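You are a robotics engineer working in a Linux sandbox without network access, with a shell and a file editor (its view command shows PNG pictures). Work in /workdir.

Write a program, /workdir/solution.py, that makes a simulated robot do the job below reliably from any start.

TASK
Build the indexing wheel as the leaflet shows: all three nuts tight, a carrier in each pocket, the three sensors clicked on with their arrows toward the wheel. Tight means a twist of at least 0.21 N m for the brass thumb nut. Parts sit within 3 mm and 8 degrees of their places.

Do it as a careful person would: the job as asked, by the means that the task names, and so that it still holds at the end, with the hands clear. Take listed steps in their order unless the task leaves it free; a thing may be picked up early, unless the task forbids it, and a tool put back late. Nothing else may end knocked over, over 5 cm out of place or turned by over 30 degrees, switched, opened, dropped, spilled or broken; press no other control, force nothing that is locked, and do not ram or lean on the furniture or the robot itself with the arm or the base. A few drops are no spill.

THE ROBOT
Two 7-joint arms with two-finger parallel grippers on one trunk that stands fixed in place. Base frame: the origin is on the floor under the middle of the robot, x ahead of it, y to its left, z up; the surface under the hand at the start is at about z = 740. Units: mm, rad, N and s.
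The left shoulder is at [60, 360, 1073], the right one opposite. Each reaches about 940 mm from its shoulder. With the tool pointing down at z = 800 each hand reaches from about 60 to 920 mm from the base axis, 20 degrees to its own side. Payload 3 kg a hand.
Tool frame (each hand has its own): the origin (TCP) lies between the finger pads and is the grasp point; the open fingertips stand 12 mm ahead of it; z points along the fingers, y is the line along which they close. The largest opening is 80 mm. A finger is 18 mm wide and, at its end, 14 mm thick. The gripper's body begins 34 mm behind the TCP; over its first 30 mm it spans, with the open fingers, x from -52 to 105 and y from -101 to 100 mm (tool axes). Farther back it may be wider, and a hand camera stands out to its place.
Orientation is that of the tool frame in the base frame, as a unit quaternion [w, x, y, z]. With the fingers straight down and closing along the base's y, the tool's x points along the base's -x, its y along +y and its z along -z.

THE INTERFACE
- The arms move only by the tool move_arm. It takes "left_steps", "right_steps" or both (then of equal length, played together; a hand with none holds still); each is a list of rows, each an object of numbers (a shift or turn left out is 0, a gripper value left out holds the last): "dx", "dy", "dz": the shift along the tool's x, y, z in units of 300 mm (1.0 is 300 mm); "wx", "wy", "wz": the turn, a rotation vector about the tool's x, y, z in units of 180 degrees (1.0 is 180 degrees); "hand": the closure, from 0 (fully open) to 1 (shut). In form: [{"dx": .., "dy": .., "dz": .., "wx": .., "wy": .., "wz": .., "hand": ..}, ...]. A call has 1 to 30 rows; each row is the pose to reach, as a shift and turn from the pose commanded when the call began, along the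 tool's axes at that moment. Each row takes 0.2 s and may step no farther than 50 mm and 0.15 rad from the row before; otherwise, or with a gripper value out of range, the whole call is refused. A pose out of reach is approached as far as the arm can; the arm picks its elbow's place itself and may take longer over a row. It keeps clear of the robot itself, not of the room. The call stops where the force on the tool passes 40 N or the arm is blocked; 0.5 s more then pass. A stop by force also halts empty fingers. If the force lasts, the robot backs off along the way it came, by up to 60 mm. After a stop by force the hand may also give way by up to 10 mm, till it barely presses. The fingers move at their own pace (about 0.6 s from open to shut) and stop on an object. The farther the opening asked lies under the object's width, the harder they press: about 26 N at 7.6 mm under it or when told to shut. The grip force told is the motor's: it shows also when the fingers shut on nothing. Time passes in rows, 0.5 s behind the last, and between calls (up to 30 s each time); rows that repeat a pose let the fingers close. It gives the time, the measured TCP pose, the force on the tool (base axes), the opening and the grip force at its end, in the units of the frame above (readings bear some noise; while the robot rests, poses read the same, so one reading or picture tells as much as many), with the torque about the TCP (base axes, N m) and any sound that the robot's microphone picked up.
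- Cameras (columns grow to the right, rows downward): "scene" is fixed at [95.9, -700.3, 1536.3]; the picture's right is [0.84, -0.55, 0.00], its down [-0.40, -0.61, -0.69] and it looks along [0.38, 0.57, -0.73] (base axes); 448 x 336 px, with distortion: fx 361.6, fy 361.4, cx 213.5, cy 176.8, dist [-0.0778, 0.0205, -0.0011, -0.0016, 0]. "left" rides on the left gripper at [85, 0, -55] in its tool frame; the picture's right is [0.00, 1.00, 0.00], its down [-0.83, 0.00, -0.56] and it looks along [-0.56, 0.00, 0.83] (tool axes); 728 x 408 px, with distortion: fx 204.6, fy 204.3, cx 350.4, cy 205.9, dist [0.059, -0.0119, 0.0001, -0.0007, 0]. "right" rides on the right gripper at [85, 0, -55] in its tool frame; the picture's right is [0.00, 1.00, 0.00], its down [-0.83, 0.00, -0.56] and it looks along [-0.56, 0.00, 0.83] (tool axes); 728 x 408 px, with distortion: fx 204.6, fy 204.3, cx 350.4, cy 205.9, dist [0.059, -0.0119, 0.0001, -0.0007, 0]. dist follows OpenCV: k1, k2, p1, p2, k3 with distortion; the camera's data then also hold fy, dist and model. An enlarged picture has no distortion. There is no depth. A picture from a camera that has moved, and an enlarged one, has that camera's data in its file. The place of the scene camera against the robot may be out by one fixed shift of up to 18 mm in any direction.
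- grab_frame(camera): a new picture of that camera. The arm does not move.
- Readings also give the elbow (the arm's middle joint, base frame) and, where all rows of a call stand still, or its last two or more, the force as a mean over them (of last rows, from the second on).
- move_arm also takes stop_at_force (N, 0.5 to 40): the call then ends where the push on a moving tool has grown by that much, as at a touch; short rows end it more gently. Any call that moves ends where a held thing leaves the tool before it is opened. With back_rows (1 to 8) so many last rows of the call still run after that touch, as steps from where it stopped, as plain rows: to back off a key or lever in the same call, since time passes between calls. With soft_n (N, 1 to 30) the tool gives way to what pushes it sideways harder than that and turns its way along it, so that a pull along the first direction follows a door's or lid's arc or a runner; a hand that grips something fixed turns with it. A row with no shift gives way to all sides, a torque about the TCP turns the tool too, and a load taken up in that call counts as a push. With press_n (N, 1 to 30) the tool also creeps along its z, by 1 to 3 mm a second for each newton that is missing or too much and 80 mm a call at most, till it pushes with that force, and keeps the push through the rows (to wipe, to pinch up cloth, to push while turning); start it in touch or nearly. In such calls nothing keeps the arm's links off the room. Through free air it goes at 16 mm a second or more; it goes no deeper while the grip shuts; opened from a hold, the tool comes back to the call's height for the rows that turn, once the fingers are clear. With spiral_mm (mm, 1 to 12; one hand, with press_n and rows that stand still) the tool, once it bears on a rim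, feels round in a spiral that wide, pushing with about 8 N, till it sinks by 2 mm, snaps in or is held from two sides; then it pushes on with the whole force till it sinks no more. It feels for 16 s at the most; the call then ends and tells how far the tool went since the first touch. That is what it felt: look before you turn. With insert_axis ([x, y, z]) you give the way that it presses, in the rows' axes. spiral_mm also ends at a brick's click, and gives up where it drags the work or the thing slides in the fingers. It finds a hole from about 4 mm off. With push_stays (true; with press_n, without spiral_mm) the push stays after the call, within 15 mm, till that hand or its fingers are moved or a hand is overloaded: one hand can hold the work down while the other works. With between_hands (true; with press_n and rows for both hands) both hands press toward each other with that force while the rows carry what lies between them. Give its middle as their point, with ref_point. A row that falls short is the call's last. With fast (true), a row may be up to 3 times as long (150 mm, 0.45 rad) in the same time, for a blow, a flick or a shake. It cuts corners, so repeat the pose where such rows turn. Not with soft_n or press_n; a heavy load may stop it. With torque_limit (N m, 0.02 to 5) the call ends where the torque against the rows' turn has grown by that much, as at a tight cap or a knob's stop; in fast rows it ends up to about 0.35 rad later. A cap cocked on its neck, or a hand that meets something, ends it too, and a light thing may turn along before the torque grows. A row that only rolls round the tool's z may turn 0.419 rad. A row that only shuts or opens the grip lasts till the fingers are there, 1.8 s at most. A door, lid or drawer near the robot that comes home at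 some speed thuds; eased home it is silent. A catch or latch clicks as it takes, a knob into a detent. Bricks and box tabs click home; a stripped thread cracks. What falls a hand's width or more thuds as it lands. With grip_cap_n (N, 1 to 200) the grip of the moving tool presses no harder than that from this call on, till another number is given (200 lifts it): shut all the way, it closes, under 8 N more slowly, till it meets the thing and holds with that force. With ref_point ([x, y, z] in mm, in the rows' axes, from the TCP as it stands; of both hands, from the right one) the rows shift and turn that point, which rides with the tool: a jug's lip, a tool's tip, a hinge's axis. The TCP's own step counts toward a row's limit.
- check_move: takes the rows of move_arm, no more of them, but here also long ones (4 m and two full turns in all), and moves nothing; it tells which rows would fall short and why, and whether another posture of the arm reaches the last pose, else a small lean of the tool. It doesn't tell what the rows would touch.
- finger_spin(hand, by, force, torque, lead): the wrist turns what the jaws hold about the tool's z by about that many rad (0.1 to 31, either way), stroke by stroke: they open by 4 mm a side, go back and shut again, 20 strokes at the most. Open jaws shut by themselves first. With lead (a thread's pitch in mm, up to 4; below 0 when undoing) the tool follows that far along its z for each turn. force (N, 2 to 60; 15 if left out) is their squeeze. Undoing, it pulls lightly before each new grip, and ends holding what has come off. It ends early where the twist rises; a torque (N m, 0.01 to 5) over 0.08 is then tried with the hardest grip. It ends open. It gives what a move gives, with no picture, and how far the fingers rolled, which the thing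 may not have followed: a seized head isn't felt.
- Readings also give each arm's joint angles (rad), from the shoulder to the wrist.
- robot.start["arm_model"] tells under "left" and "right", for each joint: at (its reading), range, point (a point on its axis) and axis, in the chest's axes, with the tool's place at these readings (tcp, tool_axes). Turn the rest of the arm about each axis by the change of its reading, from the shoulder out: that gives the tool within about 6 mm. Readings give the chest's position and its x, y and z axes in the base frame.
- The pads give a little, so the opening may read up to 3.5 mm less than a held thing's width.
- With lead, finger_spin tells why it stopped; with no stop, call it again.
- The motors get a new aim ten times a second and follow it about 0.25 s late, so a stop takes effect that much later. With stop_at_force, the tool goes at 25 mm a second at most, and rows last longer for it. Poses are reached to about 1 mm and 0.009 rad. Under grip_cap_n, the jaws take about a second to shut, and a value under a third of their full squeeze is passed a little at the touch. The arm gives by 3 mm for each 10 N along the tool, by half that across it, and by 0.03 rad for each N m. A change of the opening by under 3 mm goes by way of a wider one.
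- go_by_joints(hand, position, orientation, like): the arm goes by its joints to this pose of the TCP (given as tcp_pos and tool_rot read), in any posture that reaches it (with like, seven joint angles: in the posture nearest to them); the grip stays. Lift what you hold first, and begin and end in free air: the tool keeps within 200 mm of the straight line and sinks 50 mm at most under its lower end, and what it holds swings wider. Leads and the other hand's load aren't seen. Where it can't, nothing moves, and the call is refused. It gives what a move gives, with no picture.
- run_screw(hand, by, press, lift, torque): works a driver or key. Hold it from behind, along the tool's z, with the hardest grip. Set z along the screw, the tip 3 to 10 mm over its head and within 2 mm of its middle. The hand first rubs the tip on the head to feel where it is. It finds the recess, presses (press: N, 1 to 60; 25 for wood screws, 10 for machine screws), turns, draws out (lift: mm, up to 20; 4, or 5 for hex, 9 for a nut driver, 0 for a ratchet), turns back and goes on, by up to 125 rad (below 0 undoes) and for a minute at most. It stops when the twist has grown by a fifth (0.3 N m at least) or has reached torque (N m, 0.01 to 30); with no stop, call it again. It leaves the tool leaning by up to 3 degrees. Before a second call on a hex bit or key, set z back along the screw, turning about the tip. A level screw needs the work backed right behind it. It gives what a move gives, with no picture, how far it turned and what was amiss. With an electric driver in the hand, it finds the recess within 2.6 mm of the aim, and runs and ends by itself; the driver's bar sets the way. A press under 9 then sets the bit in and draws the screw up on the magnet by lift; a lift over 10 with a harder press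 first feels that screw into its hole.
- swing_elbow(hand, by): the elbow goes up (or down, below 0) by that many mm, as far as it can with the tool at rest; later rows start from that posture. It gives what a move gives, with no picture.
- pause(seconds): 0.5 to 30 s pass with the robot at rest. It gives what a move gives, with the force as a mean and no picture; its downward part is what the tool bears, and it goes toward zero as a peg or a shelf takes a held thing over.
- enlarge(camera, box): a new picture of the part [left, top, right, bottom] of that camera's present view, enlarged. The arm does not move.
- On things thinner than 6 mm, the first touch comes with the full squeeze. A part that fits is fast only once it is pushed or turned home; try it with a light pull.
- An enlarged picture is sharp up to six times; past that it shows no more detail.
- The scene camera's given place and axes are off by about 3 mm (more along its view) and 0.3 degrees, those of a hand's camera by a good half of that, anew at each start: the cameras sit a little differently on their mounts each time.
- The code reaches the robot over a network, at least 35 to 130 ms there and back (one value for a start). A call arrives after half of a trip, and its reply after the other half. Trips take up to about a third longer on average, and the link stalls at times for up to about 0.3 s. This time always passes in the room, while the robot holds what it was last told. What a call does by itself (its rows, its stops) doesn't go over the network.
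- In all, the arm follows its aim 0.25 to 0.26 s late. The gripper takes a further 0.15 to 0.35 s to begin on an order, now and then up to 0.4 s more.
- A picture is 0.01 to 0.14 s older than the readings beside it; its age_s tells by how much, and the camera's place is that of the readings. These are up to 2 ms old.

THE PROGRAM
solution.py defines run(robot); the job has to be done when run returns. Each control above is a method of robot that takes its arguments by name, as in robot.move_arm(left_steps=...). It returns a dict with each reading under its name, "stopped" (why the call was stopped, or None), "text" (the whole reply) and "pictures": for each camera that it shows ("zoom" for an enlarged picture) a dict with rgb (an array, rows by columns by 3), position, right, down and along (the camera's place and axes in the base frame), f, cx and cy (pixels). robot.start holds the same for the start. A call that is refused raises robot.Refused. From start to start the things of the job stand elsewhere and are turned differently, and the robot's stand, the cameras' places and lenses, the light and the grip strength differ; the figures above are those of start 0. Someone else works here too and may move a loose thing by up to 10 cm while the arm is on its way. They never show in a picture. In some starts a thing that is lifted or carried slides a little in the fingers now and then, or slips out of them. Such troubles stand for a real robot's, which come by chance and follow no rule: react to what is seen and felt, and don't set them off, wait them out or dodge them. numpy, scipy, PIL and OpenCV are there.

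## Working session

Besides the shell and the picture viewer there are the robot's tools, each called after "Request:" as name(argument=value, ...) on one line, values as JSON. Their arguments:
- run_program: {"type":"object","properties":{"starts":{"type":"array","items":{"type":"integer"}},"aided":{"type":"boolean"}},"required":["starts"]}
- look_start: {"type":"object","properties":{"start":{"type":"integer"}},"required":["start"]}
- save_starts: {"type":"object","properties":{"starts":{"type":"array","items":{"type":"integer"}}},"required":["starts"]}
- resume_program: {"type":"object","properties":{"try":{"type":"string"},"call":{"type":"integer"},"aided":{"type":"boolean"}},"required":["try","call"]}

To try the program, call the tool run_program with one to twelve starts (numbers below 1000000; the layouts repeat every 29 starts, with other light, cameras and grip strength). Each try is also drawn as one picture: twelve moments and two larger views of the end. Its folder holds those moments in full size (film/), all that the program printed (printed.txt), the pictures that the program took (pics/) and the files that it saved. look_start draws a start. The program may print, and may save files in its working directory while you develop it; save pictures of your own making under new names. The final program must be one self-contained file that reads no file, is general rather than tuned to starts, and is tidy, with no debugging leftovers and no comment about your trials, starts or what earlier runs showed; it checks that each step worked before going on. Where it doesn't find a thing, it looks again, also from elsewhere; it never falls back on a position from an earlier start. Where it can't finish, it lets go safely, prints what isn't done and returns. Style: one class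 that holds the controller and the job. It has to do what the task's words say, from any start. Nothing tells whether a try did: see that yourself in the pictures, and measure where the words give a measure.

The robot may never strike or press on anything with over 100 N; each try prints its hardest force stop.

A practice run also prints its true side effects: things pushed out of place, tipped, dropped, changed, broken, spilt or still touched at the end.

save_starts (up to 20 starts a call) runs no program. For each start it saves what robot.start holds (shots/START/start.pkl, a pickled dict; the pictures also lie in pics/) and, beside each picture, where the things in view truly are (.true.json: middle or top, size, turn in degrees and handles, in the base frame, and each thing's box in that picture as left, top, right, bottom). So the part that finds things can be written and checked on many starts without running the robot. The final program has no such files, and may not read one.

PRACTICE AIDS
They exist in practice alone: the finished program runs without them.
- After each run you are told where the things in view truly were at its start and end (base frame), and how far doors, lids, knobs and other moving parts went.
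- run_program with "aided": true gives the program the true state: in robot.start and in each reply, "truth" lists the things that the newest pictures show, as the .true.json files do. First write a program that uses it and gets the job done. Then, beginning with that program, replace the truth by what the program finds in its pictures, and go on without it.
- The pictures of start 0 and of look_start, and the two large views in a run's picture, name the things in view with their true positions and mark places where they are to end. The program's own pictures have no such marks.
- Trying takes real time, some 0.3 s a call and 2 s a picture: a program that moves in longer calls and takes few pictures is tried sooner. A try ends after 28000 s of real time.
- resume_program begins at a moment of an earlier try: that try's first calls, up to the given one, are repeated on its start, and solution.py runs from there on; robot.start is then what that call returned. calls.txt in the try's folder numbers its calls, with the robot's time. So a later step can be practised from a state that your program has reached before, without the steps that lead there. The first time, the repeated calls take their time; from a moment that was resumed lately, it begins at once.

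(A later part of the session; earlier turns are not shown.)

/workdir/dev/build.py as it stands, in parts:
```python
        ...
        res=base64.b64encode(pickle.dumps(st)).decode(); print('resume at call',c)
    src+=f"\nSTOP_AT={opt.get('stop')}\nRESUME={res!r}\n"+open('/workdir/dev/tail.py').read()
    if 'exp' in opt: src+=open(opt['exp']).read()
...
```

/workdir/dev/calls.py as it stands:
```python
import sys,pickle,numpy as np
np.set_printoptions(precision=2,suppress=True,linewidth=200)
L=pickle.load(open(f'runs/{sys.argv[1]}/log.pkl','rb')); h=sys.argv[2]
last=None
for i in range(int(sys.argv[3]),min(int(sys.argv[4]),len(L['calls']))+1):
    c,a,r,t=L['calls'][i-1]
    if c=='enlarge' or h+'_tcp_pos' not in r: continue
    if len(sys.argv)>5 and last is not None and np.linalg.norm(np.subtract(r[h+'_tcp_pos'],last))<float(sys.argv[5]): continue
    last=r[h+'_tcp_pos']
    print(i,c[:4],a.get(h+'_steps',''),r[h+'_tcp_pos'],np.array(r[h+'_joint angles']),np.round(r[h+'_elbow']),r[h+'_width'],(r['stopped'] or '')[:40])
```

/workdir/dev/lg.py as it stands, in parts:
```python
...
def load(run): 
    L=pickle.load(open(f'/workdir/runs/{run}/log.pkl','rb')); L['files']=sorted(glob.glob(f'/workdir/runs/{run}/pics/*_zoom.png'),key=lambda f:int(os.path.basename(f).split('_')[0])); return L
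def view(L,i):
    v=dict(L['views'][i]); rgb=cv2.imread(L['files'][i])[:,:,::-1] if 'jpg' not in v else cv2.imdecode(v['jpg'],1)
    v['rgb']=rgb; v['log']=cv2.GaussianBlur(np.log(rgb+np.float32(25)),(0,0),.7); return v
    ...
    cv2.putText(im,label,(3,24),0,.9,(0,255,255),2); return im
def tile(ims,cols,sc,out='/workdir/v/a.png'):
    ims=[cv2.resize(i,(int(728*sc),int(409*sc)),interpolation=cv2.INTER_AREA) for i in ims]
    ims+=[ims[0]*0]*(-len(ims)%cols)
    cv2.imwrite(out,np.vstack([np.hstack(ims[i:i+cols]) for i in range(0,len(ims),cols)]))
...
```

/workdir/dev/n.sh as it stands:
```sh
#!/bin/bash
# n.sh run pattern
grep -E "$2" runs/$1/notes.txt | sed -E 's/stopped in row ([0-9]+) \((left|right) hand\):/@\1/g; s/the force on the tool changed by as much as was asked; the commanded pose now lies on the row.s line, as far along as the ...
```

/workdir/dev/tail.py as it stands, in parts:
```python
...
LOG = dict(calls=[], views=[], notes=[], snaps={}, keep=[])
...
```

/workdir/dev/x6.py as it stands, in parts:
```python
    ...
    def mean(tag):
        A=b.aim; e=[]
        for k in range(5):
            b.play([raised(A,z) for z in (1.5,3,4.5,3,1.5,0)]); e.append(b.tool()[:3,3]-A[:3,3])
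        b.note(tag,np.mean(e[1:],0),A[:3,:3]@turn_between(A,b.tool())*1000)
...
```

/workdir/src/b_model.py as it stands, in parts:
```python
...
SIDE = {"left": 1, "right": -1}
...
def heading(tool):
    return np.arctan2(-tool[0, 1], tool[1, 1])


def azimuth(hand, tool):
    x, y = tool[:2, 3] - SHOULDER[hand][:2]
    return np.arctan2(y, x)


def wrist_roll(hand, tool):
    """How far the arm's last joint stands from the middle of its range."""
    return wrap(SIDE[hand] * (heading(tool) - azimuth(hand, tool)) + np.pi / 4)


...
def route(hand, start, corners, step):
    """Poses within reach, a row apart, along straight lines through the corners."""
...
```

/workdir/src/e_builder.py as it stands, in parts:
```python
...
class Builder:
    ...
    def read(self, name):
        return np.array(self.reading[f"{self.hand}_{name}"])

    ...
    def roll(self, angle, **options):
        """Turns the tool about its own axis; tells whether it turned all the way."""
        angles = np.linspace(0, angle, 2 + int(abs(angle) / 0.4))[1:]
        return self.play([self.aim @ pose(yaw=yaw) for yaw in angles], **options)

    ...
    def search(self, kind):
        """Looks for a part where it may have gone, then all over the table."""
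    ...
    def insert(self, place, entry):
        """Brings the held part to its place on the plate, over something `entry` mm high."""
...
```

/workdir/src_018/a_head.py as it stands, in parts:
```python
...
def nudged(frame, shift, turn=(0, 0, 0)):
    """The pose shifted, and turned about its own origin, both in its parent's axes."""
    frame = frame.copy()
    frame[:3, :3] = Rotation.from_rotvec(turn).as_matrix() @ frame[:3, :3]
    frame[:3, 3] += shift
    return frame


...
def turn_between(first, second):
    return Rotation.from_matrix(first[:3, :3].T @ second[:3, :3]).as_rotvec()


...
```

```bash
cd /workdir && for s in 0 11 7 9 20 26; do echo S$s; dev/n.sh 022_start$s 'dropped|REMARK|TROUBLE' 130; done; cat > dev/st.py <<'E'
import glob,re,sys,numpy as np
np.set_printoptions(precision=2,suppress=True)
for d in sorted(glob.glob(f'runs/{sys.argv[1]}*')):
    try: T=open(d+'/notes.txt').read().split('\n')
    except: continue
    out=[]
    for key in (' grip ',' above '):
        v=[[float(x) for x in re.search(r'\[([^\]]*)\]',l).group(1).split()] for l in T if key in l and '[' in l]
        v=np.array([x for x in v if len(x)==3])
        if len(v): out.append(f'{key} n={len(v)} rms {np.sqrt((v**2).mean(0))}')
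    print(d[5:],*out)
E
python3 dev/st.py 022; python3 - <<'E'
import sys; sys.path.insert(0,'/workdir/dev')
from lg import *
ims=[]
for s in (0,11,7,9,20,26):
    L=load(f'022_start{s}')
    for kind,spot,i in L['drops']:
        v=view(L,i); im=v['rgb'][:,160:569,::-1].copy(); cv2.putText(im,f'{s}:{i} {kind}',(3,24),0,.9,(0,255,255),2); ims.append(cv2.resize(im,(240,240),interpolation=cv2.INTER_AREA))
ims+=[ims[0]*0]*(-len(ims)%8)
cv2.imwrite('/workdir/v/a.png',np.vstack([np.hstack(ims[i:i+8]) for i in range(0,len(ims),8)]))
E
```

```text
S0
c89 v24 #0 dropped spacer [ 540. -209.85 740. ] 0.95
c104 v27 #0 dropped carrier [ 465. -314.85 740. ] 0.95
c119 v30 #0 dropped sensor [ 540. -284.85 740. ] 0.95
c125 v31 #0 REMARK @1 the arm was blocked (forearm on something outside) the left forearm leant on something, up to 44 N | stops s
c125 v31 #0 TROUBLE the arm was stopped on its way
c126 v31 #0 REMARK None the left forearm leant on something, up to 14 N | stops so far: 1
c127 v31 #0 REMARK None the left forearm leant on something, up to 6 N | stops so far: 1
c153 v33 #0 dropped nut [480. 325.15 740. ] 0.95
c173 v36 #0 dropped carrier [ 480. -239.85 740. ] 0.95
S11
c89 v24 #0 dropped spacer [ 435. -285.1 740. ] 0.95
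c104 v27 #0 dropped carrier [ 525. -180.1 740. ] 0.95
c119 v30 #0 dropped sensor [ 495. -255.1 740. ] 0.94
c132 v33 #0 REMARK @9 the force on the tool passed its limit at 41 N (the readings are from after the stop) stops so far: 1, the h
c132 v33 #0 TROUBLE the arm was stopped on its way
c154 v35 #0 dropped nut [450. 279.9 740. ] 0.95
c174 v38 #0 dropped carrier [ 435. -165.1 740. ] 0.94
c189 v41 #0 dropped sensor [440.05 19.65 785.7 ] 0.94
c210 v44 #0 dropped spacer [499.81 74.9 785.7 ] 0.95
S7
c89 v24 #0 dropped spacer [ 435. -329.99 740. ] 0.94
c104 v27 #0 dropped carrier [ 555. -254.99 740. ] 0.95
c119 v30 #0 dropped sensor [ 525. -344.99 740. ] 0.94
c132 v33 #0 REMARK @9 the force on the tool passed its limit at 40 N (the readings are from after the stop) stops so far: 1, the h
c132 v33 #0 TROUBLE the arm was stopped on its way
c165 v35 #0 dropped nut [480. 325.01 740. ] 0.94
c183 v38 #0 REMARK @9 the force on the tool passed its limit at 40 N (the readings are from after the stop) stops so far: 2, the h
c183 v38 #0 TROUBLE the arm was stopped on its way
c200 v40 #0 dropped sensor [440.08 19.91 785.7 ] 0.95
c215 v43 #0 dropped spacer [499.99 75.01 785.7 ] 0.73
S9
c95 v24 #0 dropped spacer [495. 384.99 740. ] 0.95
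c112 v27 #0 REMARK @7 the held thing left the tool @7 the held thing left the tool
c112 v27 #0 TROUBLE the carrier slipped out of the fingers
c124 v29 #0 REMARK @9 the force on the tool passed its limit at 40 N (the readings are from after the stop) stops so far: 1, the h
c124 v29 #0 TROUBLE the arm was stopped on its way
c139 v31 #0 REMARK @9 the force on the tool passed its limit at 40 N (the readings are from after the stop) stops so far: 2, the h
c139 v31 #0 TROUBLE the arm was stopped on its way
c165 v33 #0 dropped nut [435. 294.99 740. ] 0.95
c185 v36 #0 dropped carrier [ 495. -240.01 740. ] 0.95
c200 v39 #0 dropped sensor [440.04 19.94 785.7 ] 0.94
c221 v42 #0 dropped spacer [500. 74.99 785.7 ] 0.95
S20
c94 v24 #0 dropped spacer [585. 369.9 740. ] 0.94
c114 v27 #0 dropped carrier [ 630. -345.1 740. ] 0.94
c129 v30 #0 dropped sensor [ 435. -345.1 740. ] 0.95
c144 v33 #0 dropped scanner [ 525. -330.1 740. ] 0.95
c159 v36 #0 dropped nut [ 450. -270.1 740. ] 0.94
c172 v39 #0 REMARK @9 the arm was blocked the right wrist leant on something, up to 18 N | stops so far: 1 | @9 the arm was blocke
c172 v39 #0 TROUBLE the arm was stopped on its way
c189 v41 #0 dropped sensor [490.17 19.92 785.7 ] 0.95
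c204 v44 #0 dropped spacer [550.19 74.9 785.7 ] 0.56
S26
c89 v24 #0 dropped spacer [ 510. -315.05 740. ] 0.95
c104 v27 #0 dropped carrier [ 435. -330.05 740. ] 0.95
c119 v30 #0 dropped sensor [ 585. -345.05 740. ] 0.95
c132 v33 #0 REMARK None the right wrist leant on something, up to 8 N
c134 v33 #0 dropped scanner [ 585. -150.05 740. ] 0.95
c149 v36 #0 dropped nut [ 510. -255.05 740. ] 0.94
c162 v39 #0 REMARK @9 the force on the tool passed its limit at 40 N (the readings are from after the stop) stops so far: 1, the h
c162 v39 #0 TROUBLE the arm was stopped on its way
c179 v41 #0 dropped sensor [440.08 20.01 785.7 ] 0.94
c196 v44 #0 dropped spacer [500.14 74.95 785.7 ] 0.95
022_start0  grip  n=5 rms [0.64 0.26 0.39]
022_start11  grip  n=8 rms [0.51 0.76 0.68]
022_start20  grip  n=8 rms [0.31 0.43 0.49]
022_start26  grip  n=8 rms [0.48 0.55 0.48]
022_start7  grip  n=8 rms [0.45 0.7  0.56]
022_start9  grip  n=8 rms [0.4  0.77 0.52]
```

View /workdir/v/a.png

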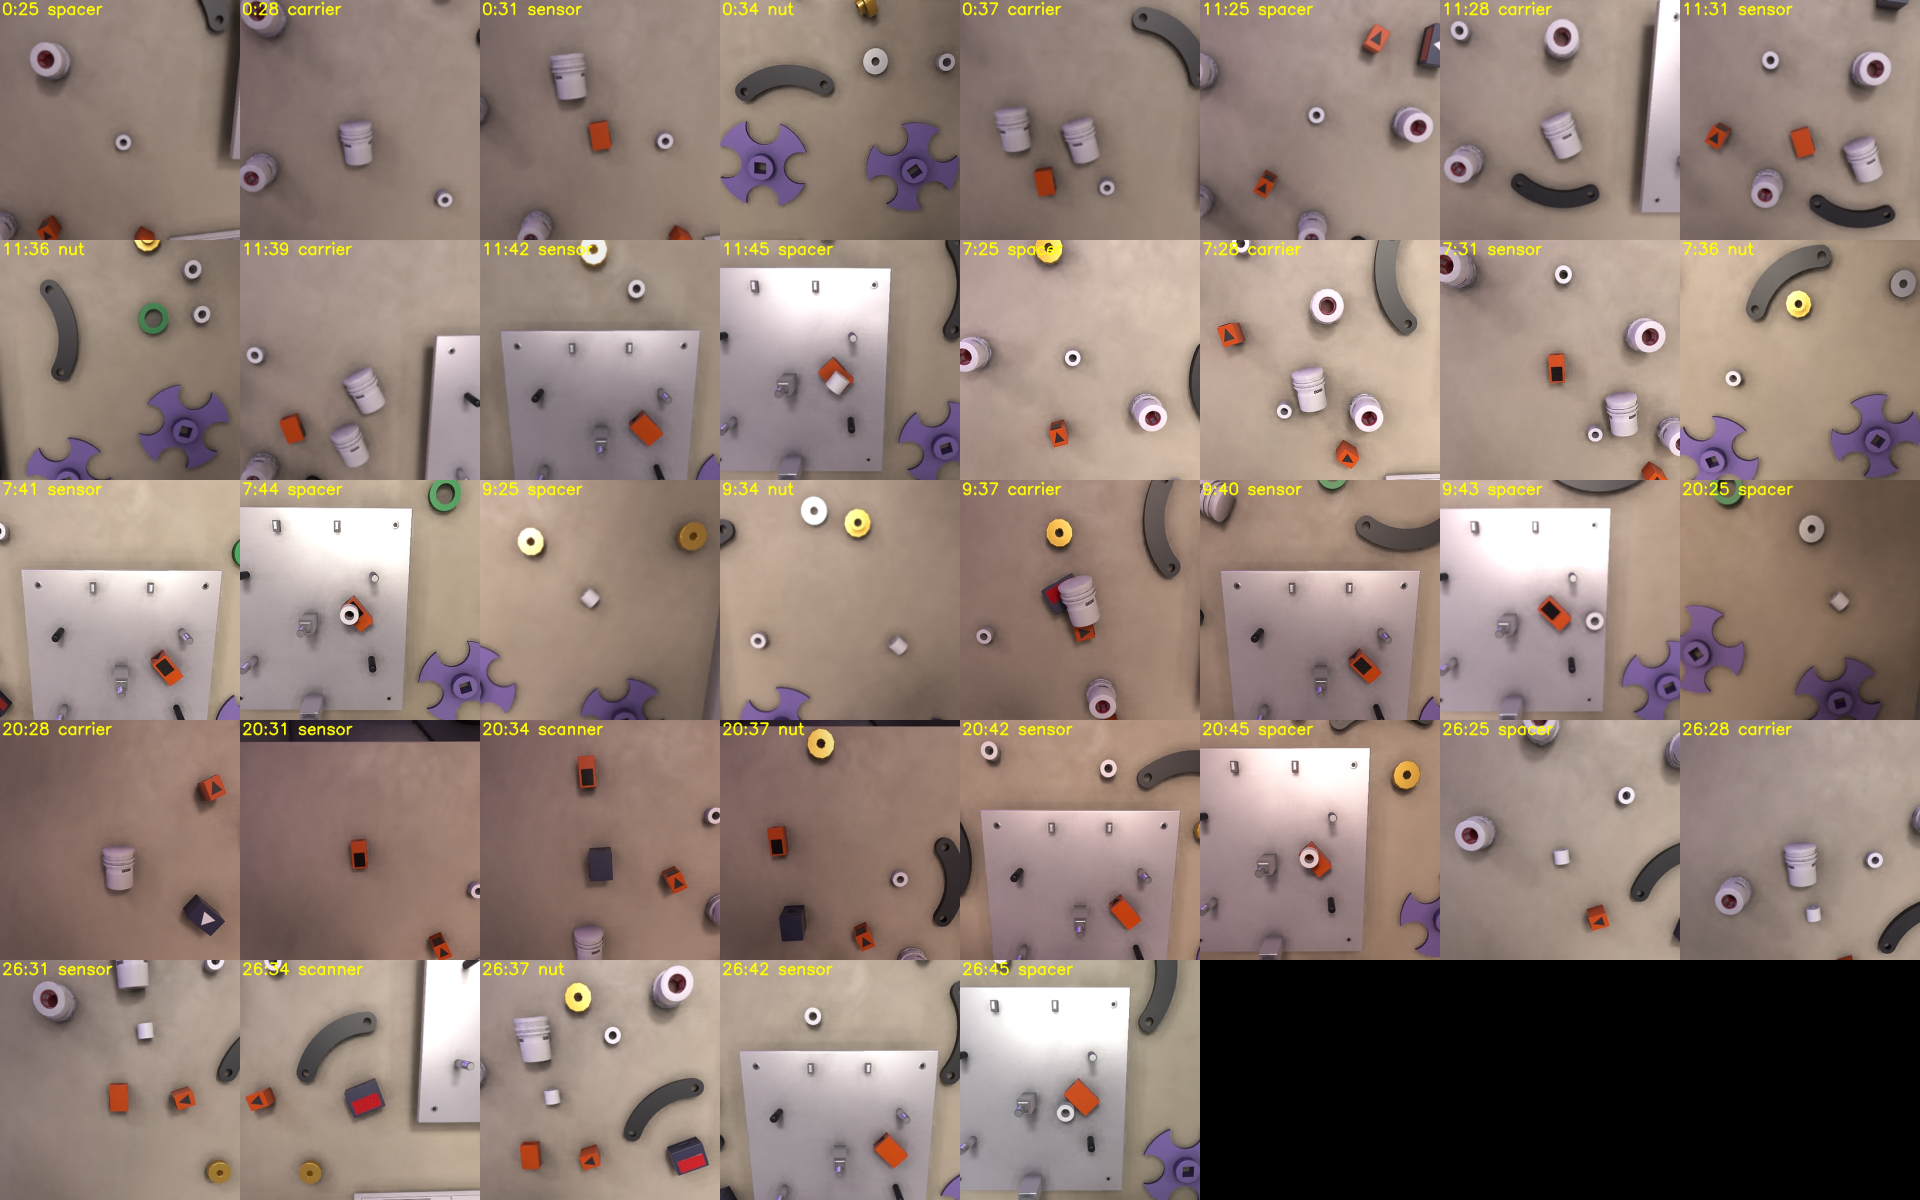

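```bash
cd /workdir && python3 dev/calls.py 022_start0 left 108 134 | grep -v paus; python3 dev/calls.py 022_start0 right 120 126 | grep -v paus;  python3 dev/calls.py 022_start20 right 166 174 | grep -v paus; python3 dev/calls.py 022_start26 right 129 134 | grep -v paus; python3 - <<'E'
import sys; sys.path.insert(0,'/workdir/dev')
from lg import *
ims=[]
for s,i in ((0,28),(7,28),(26,28),(26,34),(20,34),(7,31),(7,36),(26,25)):
    v=view(load(f'022_start{s}'),i); c={(7,36):(364,110),(7,28):(360,250),(0,28):(360,240),(26,28):(370,245),(26,34):(370,235),(26,25):(370,235)}.get((s,i),(364,215))
    ims.append(cv2.resize(v['rgb'][c[1]-55:c[1]+55,c[0]-55:c[0]+55,::-1],(385,385),interpolation=cv2.INTER_CUBIC))
cv2.imwrite('/workdir/v/a.png',np.vstack([np.hstack(ims[i:i+4]) for i in range(0,len(ims),4)]))
E
```

```text
108 move  [659.9, 349.9, 1219.9] [ 0.03  0.13 -0.01  1.52  0.    1.49  0.01] [ 182.  358. 1376.] 79.8 
111 move  [660.1, 349.8, 1219.9] [ 0.03  0.13 -0.01  1.52  0.    1.49  0.01] [ 182.  358. 1376.] 79.8 
112 move  [660.1, 349.8, 1219.9] [ 0.03  0.13 -0.01  1.52  0.    1.49  0.01] [ 182.  358. 1376.] 79.8 
113 move  [660.1, 349.8, 1219.9] [ 0.03  0.13 -0.01  1.52  0.    1.49  0.01] [ 182.  358. 1376.] 79.8 
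116 move  [660.1, 349.7, 1219.8] [ 0.03  0.13 -0.01  1.52  0.    1.49  0.01] [ 182.  358. 1376.] 79.8 
117 move  [659.9, 349.8, 1220.0] [ 0.03  0.13 -0.01  1.52  0.    1.49  0.01] [ 182.  358. 1376.] 79.8 
118 move  [660.1, 349.8, 1219.8] [ 0.03  0.13 -0.01  1.52  0.    1.49  0.01] [ 182.  358. 1376.] 79.8 
119 move  [660.4, 349.7, 1219.6] [ 0.03  0.13 -0.01  1.52  0.    1.49  0.01] [ 182.  358. 1376.] 79.8 
120 move  [660.1, 349.8, 1219.9] [ 0.03  0.13 -0.01  1.52  0.    1.49  0.01] [ 182.  358. 1376.] 79.8 
123 move  [660.1, 349.9, 1219.9] [ 0.03  0.13 -0.01  1.52  0.    1.49  0.01] [ 182.  358. 1376.] 79.8 
124 go_b  [660.1, 349.7, 1219.9] [ 0.03  0.13 -0.01  1.52  0.    1.49  0.01] [ 182.  358. 1376.] 79.8 
125 move 22 [659.8, 348.7, 1220.0] [-1.06  0.33  1.29  1.52 -0.32  1.52  0.22] [ 190.  428. 1368.] 79.8 stopped in row 1 (left hand): the arm wa
126 move 1 [659.4, 349.8, 1220.1] [-1.07  0.33  1.29  1.52 -0.32  1.52  0.22] [ 186.  427. 1366.] 79.8 
127 move 1 [659.4, 349.8, 1220.2] [-1.07  0.33  1.29  1.52 -0.32  1.52  0.22] [ 186.  427. 1366.] 79.8 
128 move 12 [450.3, 22.0, 885.8] [-1.45 -0.37  2.18  2.32  0.5   0.67 -0.21] [ 108.  193. 1349.] 41.1 
129 go_b  [450.4, 20.2, 886.0] [-1.24 -0.55  1.97  2.29  0.76  0.78 -0.38] [  70.  151. 1325.] 41.1 
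130 go_b  [450.5, 20.3, 886.1] [-1.14 -0.74  1.84  2.26  0.96  0.92 -0.5 ] [  34.  119. 1290.] 41.1 
131 go_b  [450.5, 19.8, 885.9] [-1.06 -1.11  1.68  2.23  1.26  1.22 -0.64] [ -10.   70. 1202.] 41.1 
132 move 6 [317.7, 208.3, 886.9] [-0.6  -1.11  1.4   2.88  1.23  1.22 -0.87] [-120.  135. 1230.] 41.1 
133 go_b  [317.8, 209.0, 885.7] [-0.46 -0.7   1.22  2.92  0.93  0.86 -0.69] [ -68.  211. 1332.] 41.1 
134 go_b  [318.4, 208.3, 886.4] [-0.15 -0.45  0.84  2.96  0.57  0.66 -0.43] [ -18.  288. 1382.] 41.1 
120 move 7 [540.2, -283.9, 1030.4] [ 0.16  0.03 -0.02  2.09  0.04  1.31  0.13] [ 153. -347. 1386.] 80.1 
123 move 2 [540.0, -284.4, 1060.5] [ 0.16  0.   -0.02  2.05  0.04  1.39  0.13] [ 142. -348. 1390.] 80.1 
124 go_b  [659.5, -350.3, 1220.1] [ 0.09  0.13 -0.08  1.52  0.01  1.49  0.01] [ 182. -354. 1374.] 80.1 
125 move  [660.2, -350.4, 1219.7] [ 0.09  0.13 -0.08  1.52  0.01  1.49  0.01] [ 182. -358. 1374.] 80.1 stopped in row 1 (left hand): the arm wa
126 move  [660.1, -350.5, 1219.8] [ 0.09  0.13 -0.08  1.52  0.01  1.49  0.01] [ 183. -354. 1374.] 80.1 
166 move 13 [597.9, -172.9, 791.4] [ 0.19  0.54  0.13  2.13 -0.15  0.48 -0.61] [ 288. -304. 1302.] 43.4 
167 move 5 [597.9, -172.9, 786.4] [ 0.2   0.56  0.13  2.12 -0.15  0.47 -0.6 ] [ 291. -306. 1299.] 43.4 
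168 move 1 [597.9, -172.9, 786.3] [ 0.2   0.56  0.13  2.12 -0.15  0.47 -0.6 ] [ 291. -306. 1299.] 32.1 
171 move 11 [629.7, -210.6, 891.1] [ 0.21  0.51  0.05  1.79 -0.03  1.14  0.02] [ 280. -310. 1307.] 32.1 
172 move 9 [629.2, -211.0, 797.1] [ 0.24  1.22  0.04  0.86 -0.03  1.99  0.02] [ 375. -280. 1107.] 32.1 stopped in row 9 (right hand): the arm w
173 move 16 [630.2, -209.7, 826.3] [ 0.08  0.51  0.17  2.07 -0.13  0.57 -0.7 ] [ 281. -329. 1311.] 32.1 
174 move 15 [630.8, -208.7, 786.4] [ 0.09  0.6   0.15  2.05 -0.15  0.51 -0.69] [ 305. -324. 1288.] 32.1 stopped in row 15 (right hand): the forc
131 move 10 [584.7, -149.8, 889.3] [ 0.2   0.45  0.2   1.9  -0.1   1.1   0.07] [ 264. -301. 1321.] 39.3 
132 move 9 [584.9, -147.9, 778.2] [ 0.29  1.16  0.15  1.04 -0.1   1.9   0.06] [ 365. -255. 1127.] 39.3 
133 move 1 [585.8, -151.1, 778.2] [ 0.29  1.15  0.15  1.04 -0.1   1.9   0.06] [ 363. -257. 1125.] 69.3 
134 move 4 [587.4, -148.1, 926.5] [ 0.29  0.92  0.16  1.08 -0.09  2.1   0.06] [ 344. -265. 1201.] 70.5 
```

View /workdir/v/a.png

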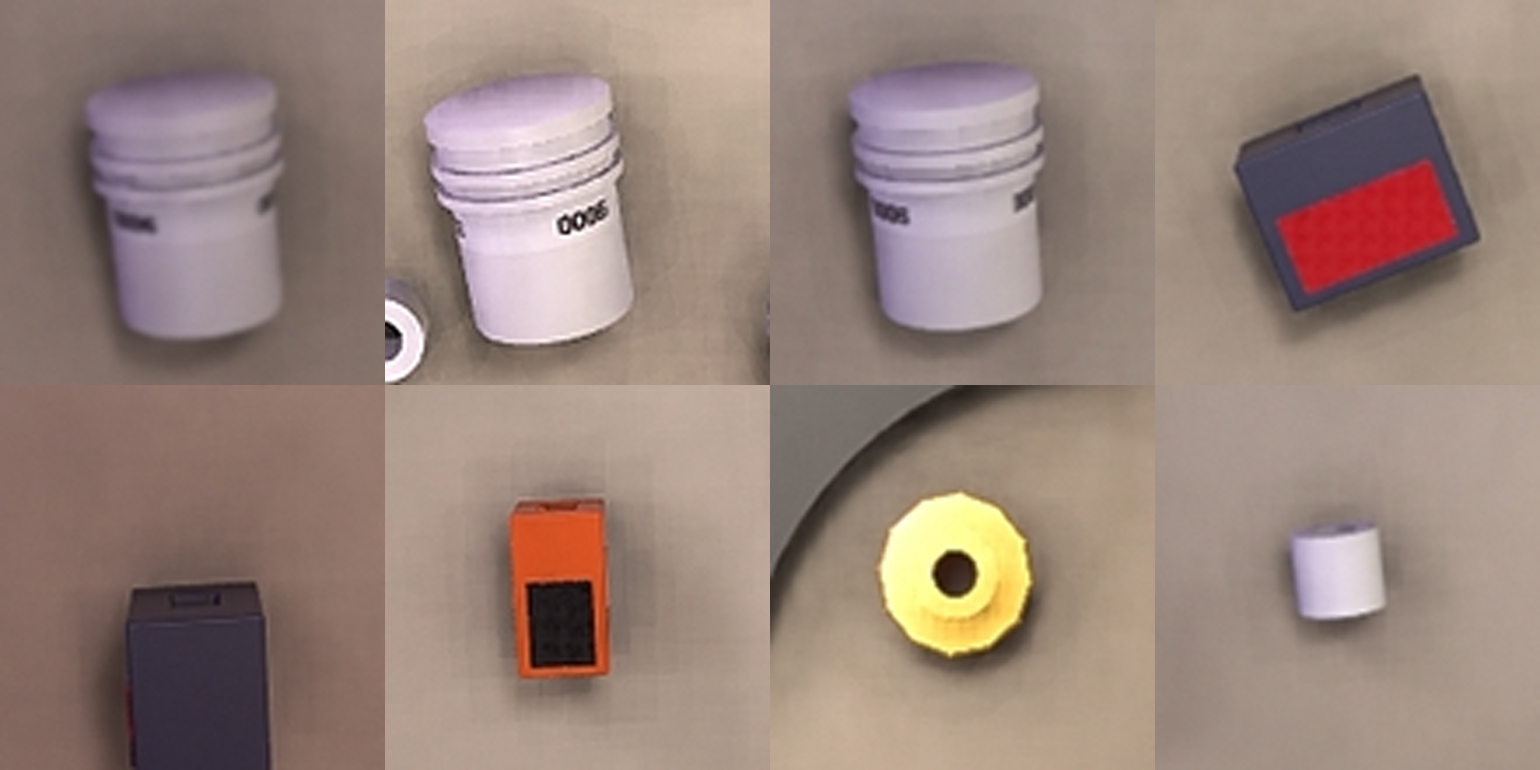

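```bash
cd /workdir && cat > dev/q7.py <<'E'
import sys; sys.path.insert(0,'/workdir/dev')
from lg import *
def toolof(r,h): return nudged(np.eye(4),r[h+'_tcp_pos'],Rotation.from_quat(np.roll(r[h+'_tool_rot'],-1)).as_rotvec())
if __name__=='__main__':
  D={'left':[],'right':[]}
  for d in sorted(glob.glob(f'runs/{sys.argv[1]}*')):
    L=pickle.load(open(d+'/log.pkl','rb')); last={}
    for i,(c,a,r,t) in enumerate(L['calls']):
        if c not in('move_arm','go_by_joints'): continue
        h='left' if 'left_steps' in a or a.get('hand')=='left' else 'right'
        q=np.array(r[h+'_joint angles']); T=toolof(r,h); w=wrist_roll(h,T); D[h].append((w,q[6]+.785,azimuth(h,T)))
        if q[6]>1.9 or q[6]<-3.4 or (c=='move_arm' and abs(q[0]-.15+.55*SIDE[h]*azimuth(h,T))>.75 and abs(q[0]-last.get(h,q[0]))>.4) or (h=='left' and r['left_elbow'][1]>402): print(d[14:],i+1,c[:2],h[0],a.get(h+'_steps'),T[:3,3].round(),'roll %.2f az %.2f'%(w,azimuth(h,T)),q,round(r[h+'_elbow'][1]))
        last[h]=q[0]
  for h in D:
    x=np.array(D[h]); print(h,np.percentile(x[:,1]-x[:,0],[0,1,10,50,90,99,100]))
E
python3 dev/q7.py 018
```

```text
11 1051 mo r 11 [ 522. -445.  844.] roll -0.45 az -0.18 [-0.73  0.24  0.51  2.5  -0.28  0.44 -1.03] -429
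11 1100 mo r 22 [478. -15. 901.] roll 1.11 az 0.69 [-1.18 -0.84  1.8   2.18  1.02  1.01 -0.33] -102
11 1119 mo r 12 [ 496. -353.  826.] roll 1.35 az 0.02 [-1.69 -0.83  1.86  2.5   1.25  0.84 -0.26] -121
11 1126 mo r 22 [ 500. -115.  902.] roll -0.48 az 0.51 [-1.37 -0.47  1.9   2.35  0.67  0.76 -1.74] -182
11 1149 mo r 14 [ 337. -158.  765.] roll -0.01 az 0.63 [-1.58 -0.41  2.49  2.72  1.24  0.26 -1.71] -175
11 1150 mo r 7 [ 338. -159.  891.] roll -0.02 az 0.63 [-0.34 -0.46  1.13  2.86  0.74  0.63 -1.32] -254
12 429 mo l 15 [600.  20. 885.] roll 2.92 az -0.56 [ 0.88  0.53 -0.35  1.86  0.24  0.79  1.98] 202
12 430 go l None [600.  20. 885.] roll 2.91 az -0.56 [ 0.69  0.51 -0.14  1.87  0.1   0.78  2.07] 225
12 431 go l None [600.  20. 885.] roll 2.91 az -0.56 [ 0.69  0.51 -0.14  1.87  0.1   0.78  2.07] 225
12 432 go l None [600.  20. 885.] roll 2.91 az -0.56 [ 0.69  0.51 -0.14  1.87  0.1   0.78  2.07] 225
2 585 mo l 22 [449.  21. 886.] roll 2.84 az -0.72 [ 0.72  0.21 -0.01  2.34 -0.    0.6   2.06] 264
2 586 mo l 2 [450.  21. 886.] roll 3.07 az -0.72 [ 1.44  0.28 -0.7   2.33  0.31  0.62  2.07] 222
2 587 go l None [450.  20. 886.] roll 3.07 az -0.72 [ 1.44  0.28 -0.7   2.33  0.31  0.62  2.07] 223
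2 588 go l None [450.  20. 886.] roll 3.07 az -0.72 [ 1.44  0.28 -0.7   2.33  0.31  0.62  2.07] 223
2 589 go l None [450.  20. 886.] roll 3.07 az -0.72 [ 1.44  0.28 -0.7   2.33  0.31  0.62  2.07] 223
26 312 mo l 13 [500.  19. 886.] roll 2.98 az -0.66 [ 0.98  0.32 -0.32  2.2   0.17  0.65  2.07] 231
26 313 go l None [500.  19. 886.] roll 2.97 az -0.66 [ 0.98  0.31 -0.32  2.2   0.17  0.65  2.07] 231
26 314 go l None [500.  19. 886.] roll 2.97 az -0.66 [ 0.98  0.31 -0.32  2.2   0.17  0.65  2.07] 231
26 315 go l None [500.  19. 886.] roll 2.97 az -0.66 [ 0.98  0.31 -0.32  2.2   0.17  0.65  2.07] 231
26 316 mo l 8 [328. 299. 886.] roll 2.54 az -0.23 [ 0.58 -0.4  -0.44  2.99 -0.26  0.71  1.93] 419
26 322 mo l 14 [328. 482. 757.] roll 1.92 az 0.43 [-0.46  0.3   0.23  2.92  0.77 -0.1   0.55] 419
26 323 mo l 1 [328. 481. 757.] roll 1.92 az 0.42 [-0.46  0.3   0.23  2.92  0.77 -0.1   0.55] 419
26 530 mo l 4 [500.  20. 885.] roll -3.05 az -0.66 [ 0.09  0.41  0.61  2.09 -0.43  0.87 -3.52] 296
26 531 go l None [500.  20. 885.] roll -3.05 az -0.66 [ 0.42  0.36  0.27  2.1  -0.25  0.83 -3.64] 266
26 534 mo l 7 [409. 300. 886.] roll 2.75 az -0.17 [-0.3  -0.2   0.54  2.83 -0.05  0.55  2.06] 319
26 535 go l None [409. 300. 886.] roll 2.74 az -0.17 [-0.3  -0.2   0.54  2.83 -0.06  0.55  2.06] 319
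26 536 go l None [409. 300. 886.] roll 2.74 az -0.17 [-0.3  -0.2   0.54  2.83 -0.06  0.55  2.06] 319
26 537 go l None [409. 300. 886.] roll 2.74 az -0.17 [-0.3  -0.2   0.54  2.83 -0.06  0.55  2.06] 319
26 540 mo l 2 [408. 480. 812.] roll 2.25 az 0.33 [-0.09  0.12 -0.27  2.79 -0.51  0.24  1.93] 394
26 798 mo r 15 [ 587. -267.  822.] roll -0.92 az 0.17 [-0.7   0.6   0.83  2.22 -0.77  0.64 -1.19] -457
26 830 mo r 21 [ 437. -343.  806.] roll 0.82 az 0.05 [-2.56 -0.23  2.85  2.76  1.13  0.02 -0.84] -301
26 833 mo r 7 [ 433. -348.  890.] roll 0.82 az 0.03 [-0.97 -0.37  1.21  2.85  0.91  0.39 -0.59] -245
3 469 mo l 7 [378. 383. 892.] roll 0.22 az 0.07 [ 0.28 -0.35 -0.43  2.97 -0.29  0.5  -0.37] 405
6 172 mo l 13 [500.  21. 885.] roll 2.97 az -0.66 [ 0.97  0.32 -0.32  2.2   0.17  0.65  2.07] 231
6 173 go l None [500.  21. 885.] roll 2.97 az -0.66 [ 0.97  0.32 -0.32  2.2   0.16  0.65  2.07] 231
6 174 go l None [500.  21. 885.] roll 2.97 az -0.66 [ 0.97  0.32 -0.32  2.2   0.16  0.65  2.07] 231
6 175 go l None [500.  21. 885.] roll 2.97 az -0.66 [ 0.97  0.32 -0.32  2.2   0.16  0.65  2.07] 231
8 171 mo l 8 [501.  20. 886.] roll 1.44 az -0.66 [ 1.92  0.68 -1.07  2.37  0.9   0.2   0.17] 118
8 175 mo l 7 [533. 297. 887.] roll 0.91 az -0.13 [ 0.99  0.2  -0.93  2.73 -0.46 -0.24  0.58] 302
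9 404 mo l 14 [500.  19. 887.] roll 3.03 az -0.66 [ 1.13  0.34 -0.47  2.19  0.24  0.66  2.07] 219
9 405 go l None [500.  19. 886.] roll 3.03 az -0.66 [ 1.13  0.34 -0.47  2.19  0.24  0.66  2.08] 217
9 406 go l None [500.  19. 886.] roll 3.03 az -0.66 [ 1.13  0.34 -0.47  2.19  0.24  0.66  2.08] 217
9 407 go l None [500.  19. 886.] roll 3.03 az -0.66 [ 1.13  0.34 -0.47  2.19  0.24  0.66  2.08] 217
9 408 mo l 7 [407. 300. 885.] roll 2.54 az -0.17 [ 0.84 -0.25 -0.76  2.86 -0.37  0.49  2.01] 415
left [-0.59 -0.22 -0.1   0.02  0.23  0.36  0.83]
right [-1.35 -0.47 -0.03  0.15  0.35  0.58  1.75]
```

```bash
cd /workdir
cat > dev/ik.py <<'E'
import sys; sys.path.insert(0,'/workdir/dev')
from q7 import *
AM=pickle.load(open('/workdir/shots/0/start.pkl','rb'))['arm_model']
def chain(h):
    m=AM[h]; J=m['joints']
    return [np.array([j[k] for j in J],float) for k in ('at','range','point','axis')]+[np.array(m['tcp'],float),np.array(m['tool_axes'],float).T]
if __name__=='__main__': print(AM['left'])
E
ls shots | head -3; python3 dev/ik.py
```

```text
0
1
10
{'at': [0.11624, -0.27454, 0.09477, 2.27416, 0.02827, 1.14092, 0.19565], 'range': [[-2.86234, 2.86234], [-1.72788, 1.72788], [-2.86234, 2.86234], [0.10472, 3.03687], [-2.86234, 2.86234], [-0.57596, 3.12414], [-3.64774, 2.07694]], 'point': [[60.0, 360.0, 0.0], [60.0, 360.0, 0.0], [-25.1, 369.9, 304.2], [52.6, 353.0, 326.4], [428.2, 276.2, 241.4], [428.2, 276.2, 241.4], [514.5, 259.1, 134.4]], 'axis': [[0.0, 0.0, -1.0], [0.1159, 0.9933, 0.0], [0.2692, -0.0314, -0.9626], [0.2058, 0.9783, 0.0256], [-0.8917, 0.1767, 0.4167], [0.1944, 0.9809, 0.0], [0.0001, 0.0, 1.0]], 'slides': [False, False, False, False, False, False, False], 'tcp': [514.5, 259.1, 34.4], 'tool_axes': [[-1.0, -0.0001, 0.0001], [-0.0001, 1.0, 0.0], [-0.0001, 0.0, -1.0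]]}
```

```bash
cd /workdir && cat > dev/ik.py <<'E'
import sys; sys.path.insert(0,'/workdir/dev')
from q7 import *
AM={h:{k:np.array(v,float) for k,v in m.items()} for h,m in pickle.load(open('/workdir/shots/0/start.pkl','rb'))['arm_model'].items() if h in SIDE}
def fk(h,q):
    m=AM[h]; Rs=Rotation.from_rotvec(m['axis']*(q-m['at'])[:,None]).as_matrix(); R=np.eye(3); t=np.array([0,0,1073.]); P=[];A=[]
    for k in range(7):
        P.append(R@m['point'][k]+t); A.append(R@m['axis'][k]); t=t+R@(m['point'][k]-Rs[k]@m['point'][k]); R=R@Rs[k]
    T=np.eye(4); T[:3,:3]=R@m['tool_axes'].T; T[:3,3]=R@m['tcp']+t
    return T,np.array(P),np.array(A)
def step(h,q,target,W=np.ones(7),gain=0,home=None,n=4):
    for k in range(n):
        T,P,A=fk(h,q); e=np.r_[(target-T)[:3,3]/1000,T[:3,:3]@turn_between(T,target)]
        J=np.vstack([np.cross(A,T[:3,3]-P).T/1000,A.T]); Ji=(W[:,None]*J.T)@np.linalg.inv((J*W)@J.T+1e-6*np.eye(6))
        q=q+Ji@e*(.5 if k==0 else 1)
        if gain and k==0: q=q+gain*(np.eye(7)-Ji@J)@(home-q)
    return q
if __name__=='__main__':
  S=[]
  for d in sorted(glob.glob('runs/018*'))[:6]:
    L=pickle.load(open(d+'/log.pkl','rb')); prev=None
    for c,a,r,t in L['calls']:
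        if 'left_tcp_pos' not in r: continue
        h='left' if 'left_steps' in a else 'right'
        if c=='move_arm' and prev and len(a)==1 and not r['stopped']:
            rows=route(h,toolof(prev,h),[toolof(r,h)],45)
            if len(rows)==a[h+'_steps']>2: S.append((h,np.array(prev[h+'_joint angles']),rows,np.array(r[h+'_joint angles'])))
        prev=r
  print(len(S))
  def ev(**k):
    E=[]
    for h,q,rows,q1 in S[::2]:
        for T in rows: q=step(h,q,T,**k)
        E.append(np.r_[q[0]-q1[0],(fk(h,q)[1][3]-fk(h,q1)[1][3])[1]])
    return np.percentile(np.abs(E),[50,90,100],axis=0).T.ravel()
  print(ev()); print(ev(gain=.01,home=AM['left']['range'].mean(1)))
E
python3 dev/ik.py
```

```text
299
[0.   0.02 0.07 0.22 1.35 5.58]
[0.01 0.01 0.07 0.29 1.5  6.22]
```

```bash
cd /workdir && head -20 dev/stats.py; ls shots | tr '\n' ' '; python3 - <<'E'
import sys; sys.path.insert(0,'/workdir/dev')
from stats import T
print({s:len(T[s]) for s in T})
for t in T[0]: print({k:v for k,v in t.items() if k!='box'})
E
grep -h " around " runs/018*/notes.txt runs/022*/notes.txt; dev/n.sh 022_start0 stock 900; python3 - <<'E'
import sys; sys.path.insert(0,'/workdir/dev')
from lg import *
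for k,p in load('017_start0')['snaps'][0][1]['loose']: print(k,p[:2,3].round(),round(np.degrees(np.arctan2(p[1,0],p[0,0]))))
E
```

```text
import json,glob,collections,numpy as np
S=collections.defaultdict(set); P=collections.defaultdict(list); T={}
for s in range(29):
    th={}
    for f in glob.glob(f'shots/{s}/pics/*.true.json'):
        for t in json.load(open(f))['things']:
            th[(t['name'],tuple(t['centre']))]=t
    T[s]=list(th.values())
    for t in th.values():
        S[t['name']].add((tuple(t['size']),tuple(t['foot_top_z']),t['tilt'],tuple(t))); P[t['name']].append(t['centre'])
if __name__=='__main__':
  for n in S:
    p=np.array(P[n]); print(n,S[n],len(p),p.min(0),p.max(0))
  import itertools
  G=[]
  for s in T:
    for a,b in itertools.combinations(T[s],2):
        if 'rail' in a['name']+b['name']: continue
        d=np.linalg.norm(np.subtract(a['centre'],b['centre'])[:2])
        G.append((round(d-a['size'][0]/2-b['size'][0]/2,1),s,a['name'],b['name']))
0 1 10 11 12 13 14 15 16 17 18 19 2 20 21 22 23 24 25 26 27 28 3 4 5 6 7 8 9 {0: 16, 1: 16, 2: 16, 3: 16, 4: 16, 5: 16, 6: 16, 7: 16, 8: 16, 9: 16, 10: 16, 11: 16, 12: 16, 13: 16, 14: 16, 15: 16, 16: 16, 17: 16, 18: 16, 19: 16, 20: 16, 21: 16, 22: 16, 23: 16, 24: 16, 25: 16, 26: 16, 27: 16, 28: 16}
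{'name': 'white spacer', 'centre': [320.0, 278.0, 748.0], 'size': [18.0, 18.0, 16.0], 'yaw': 74.0, 'tilt': 0, 'foot_top_z': [740.0, 756.0]}
{'name': 'white spacer', 'centre': [399.0, 444.0, 748.0], 'size': [18.0, 18.0, 16.0], 'yaw': 84.0, 'tilt': 0, 'foot_top_z': [740.0, 756.0]}
{'name': 'white spacer', 'centre': [341.0, -154.0, 748.0], 'size': [18.0, 18.0, 16.0], 'yaw': 139.0, 'tilt': 0, 'foot_top_z': [740.0, 756.0]}
{'name': 'white spacer', 'centre': [279.0, 319.0, 748.0], 'size': [18.0, 18.0, 16.0], 'yaw': 119.0, 'tilt': 0, 'foot_top_z': [740.0, 756.0]}
{'name': 'curved guide rail', 'centre': [430.0, -167.0, 745.0], 'size': [37.0, 115.0, 10.0], 'yaw': 139.0, 'tilt': 0, 'foot_top_z': [740.0, 750.0]}
{'name': 'curved guide rail', 'centre': [420.0, 260.0, 745.0], 'size': [37.0, 115.0, 10.0], 'yaw': -176.0, 'tilt': 0, 'foot_top_z': [740.0, 750.0]}
{'name': 'green thrust ring', 'centre': [291.0, -59.0, 745.0], 'size': [34.0, 34.0, 10.0], 'yaw': 26.0, 'tilt': 0, 'foot_top_z': [740.0, 750.0]}
{'name': 'purple star wheel', 'centre': [521.0, 226.0, 748.0], 'size': [108.0, 108.0, 17.0], 'yaw': 175.0, 'tilt': 0, 'foot_top_z': [740.0, 757.0]}
{'name': 'purple star wheel', 'centre': [526.0, 417.0, 748.0], 'size': [108.0, 108.0, 17.0], 'yaw': 37.0, 'tilt': 0, 'foot_top_z': [740.0, 757.0]}
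{'name': 'steel clamp collar', 'centre': [398.0, 365.0, 744.0], 'size': [28.0, 28.0, 8.0], 'yaw': -117.0, 'tilt': 0, 'foot_top_z': [740.0, 748.0]}
{'name': 'white test carrier', 'centre': [457.0, -285.0, 763.0], 'size': [38.0, 38.0, 46.0], 'yaw': 7.0, 'tilt': 0, 'foot_top_z': [740.0, 786.0]}
{'name': 'white test carrier', 'centre': [340.0, -414.0, 763.0], 'size': [38.0, 38.0, 46.0], 'yaw': -157.0, 'tilt': 0, 'foot_top_z': [740.0, 786.0]}
{'name': 'white test carrier', 'centre': [664.0, -369.0, 763.0], 'size': [38.0, 38.0, 46.0], 'yaw': -152.0, 'tilt': 0, 'foot_top_z': [740.0, 786.0]}
{'name': 'white test carrier', 'centre': [510.0, -437.0, 763.0], 'size': [38.0, 38.0, 46.0], 'yaw': -42.0, 'tilt': 0, 'foot_top_z': [740.0, 786.0]}
{'name': 'brass thumb nut', 'centre': [303.0, -224.0, 748.0], 'size': [30.0, 30.0, 16.0], 'yaw': -178.0, 'tilt': 0, 'foot_top_z': [740.0, 756.0]}
{'name': 'brass thumb nut', 'centre': [318.0, 209.0, 748.0], 'size': [30.0, 30.0, 16.0], 'yaw': -79.0, 'tilt': 0, 'foot_top_z': [740.0, 756.0]}
c75 v22 t88 #0 around [219.  -9.] -0.02 552.00 -678.00
c75 v22 t93 #0 around [210. -30.] -0.02 550.00 -678.00
c75 v22 t88 #0 around [210. -27.] -0.04 538.00 -678.00
c75 v22 t86 #0 around [192. -27.] 0.00 552.00 -678.00
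c75 v22 t86 #0 around [207.  15.] -0.02 552.00 -676.00
c75 v22 t84 #0 around [204.  57.] -0.08 552.00 -678.00
c75 v22 t92 #0 around [195.  42.] -0.06 538.00 -678.00
c75 v22 t86 #0 around [216. -36.] -0.02 552.00 -678.00
c75 v22 t88 #0 around [189. -27.] 0.04 538.00 -678.00
c75 v22 t88 #0 around [189.  21.] 0.04 552.00 -676.00
c75 v22 t90 #0 around [195.   6.] -0.02 552.00 -678.00
c75 v22 t88 #0 around [192.  27.] 0.04 552.00 -678.00
c75 v22 t83 #0 around [192.  45.] 0.08 538.00 -680.00
c75 v22 t92 #0 around [210. -27.] -0.02 550.00 -678.00
c75 v22 t85 #0 around [204.  57.] -0.08 552.00 -678.00
c75 v22 t91 #0 around [195.  42.] -0.06 538.00 -680.00
c75 v22 t87 #0 around [189.  21.] 0.04 552.00 -678.00
c75 v22 t87 #0 around [192.  24.] 0.04 552.00 -678.00
c75 v22 #0 stock 20 [('spacer', [399.0, 444.0]), ('spacer', [319.0, 278.0]), ('spacer', [279.0, 319.0]), ('wheel', [521.0, 226.0]), ('wheel', [526.0, 417.0]), ('ring', [291.0, -59.0]), ('carrier', [664.0, -369.0]), ('carrier', [457.0, -285.0]), ('carrier', [511.0, -437.0]), ('carrier', [340.0, -414.0]), ('collar', [398.0, 366.0]), ('spacer', [340.0, -153.0]), ('nut', [318.0, 209.0]), ('rail', [412.0, 260.0]), ('nut', [251.0, 206.0]), ('sensor', [680.0, -178.0]), ('rail', [424.0, -162.0]), ('nut', [303.0, -224.0]), ('sensor', [664.0, -303.0]), ('scanner', [254.0, -378.0])]
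spacer [399. 444.] 0
carrier [ 339. -414.] 0
carrier [ 457. -285.] 0
carrier [ 510. -437.] 0
spacer [279. 320.] 0
spacer [320. 278.] 0
wheel [521. 227.] 85
wheel [526. 417.] 37
carrier [ 664. -369.] 0
ring [291. -59.] 0
collar [398. 366.] 0
nut [318. 209.] 12
spacer [ 341. -153.] 0
nut [251. 206.] -4
rail [413. 260.] -176
sensor [ 680. -178.] 61
rail [ 425. -162.] 138
nut [ 303. -224.] 1
sensor [ 664. -303.] -152
scanner [ 254. -378.] 38
```

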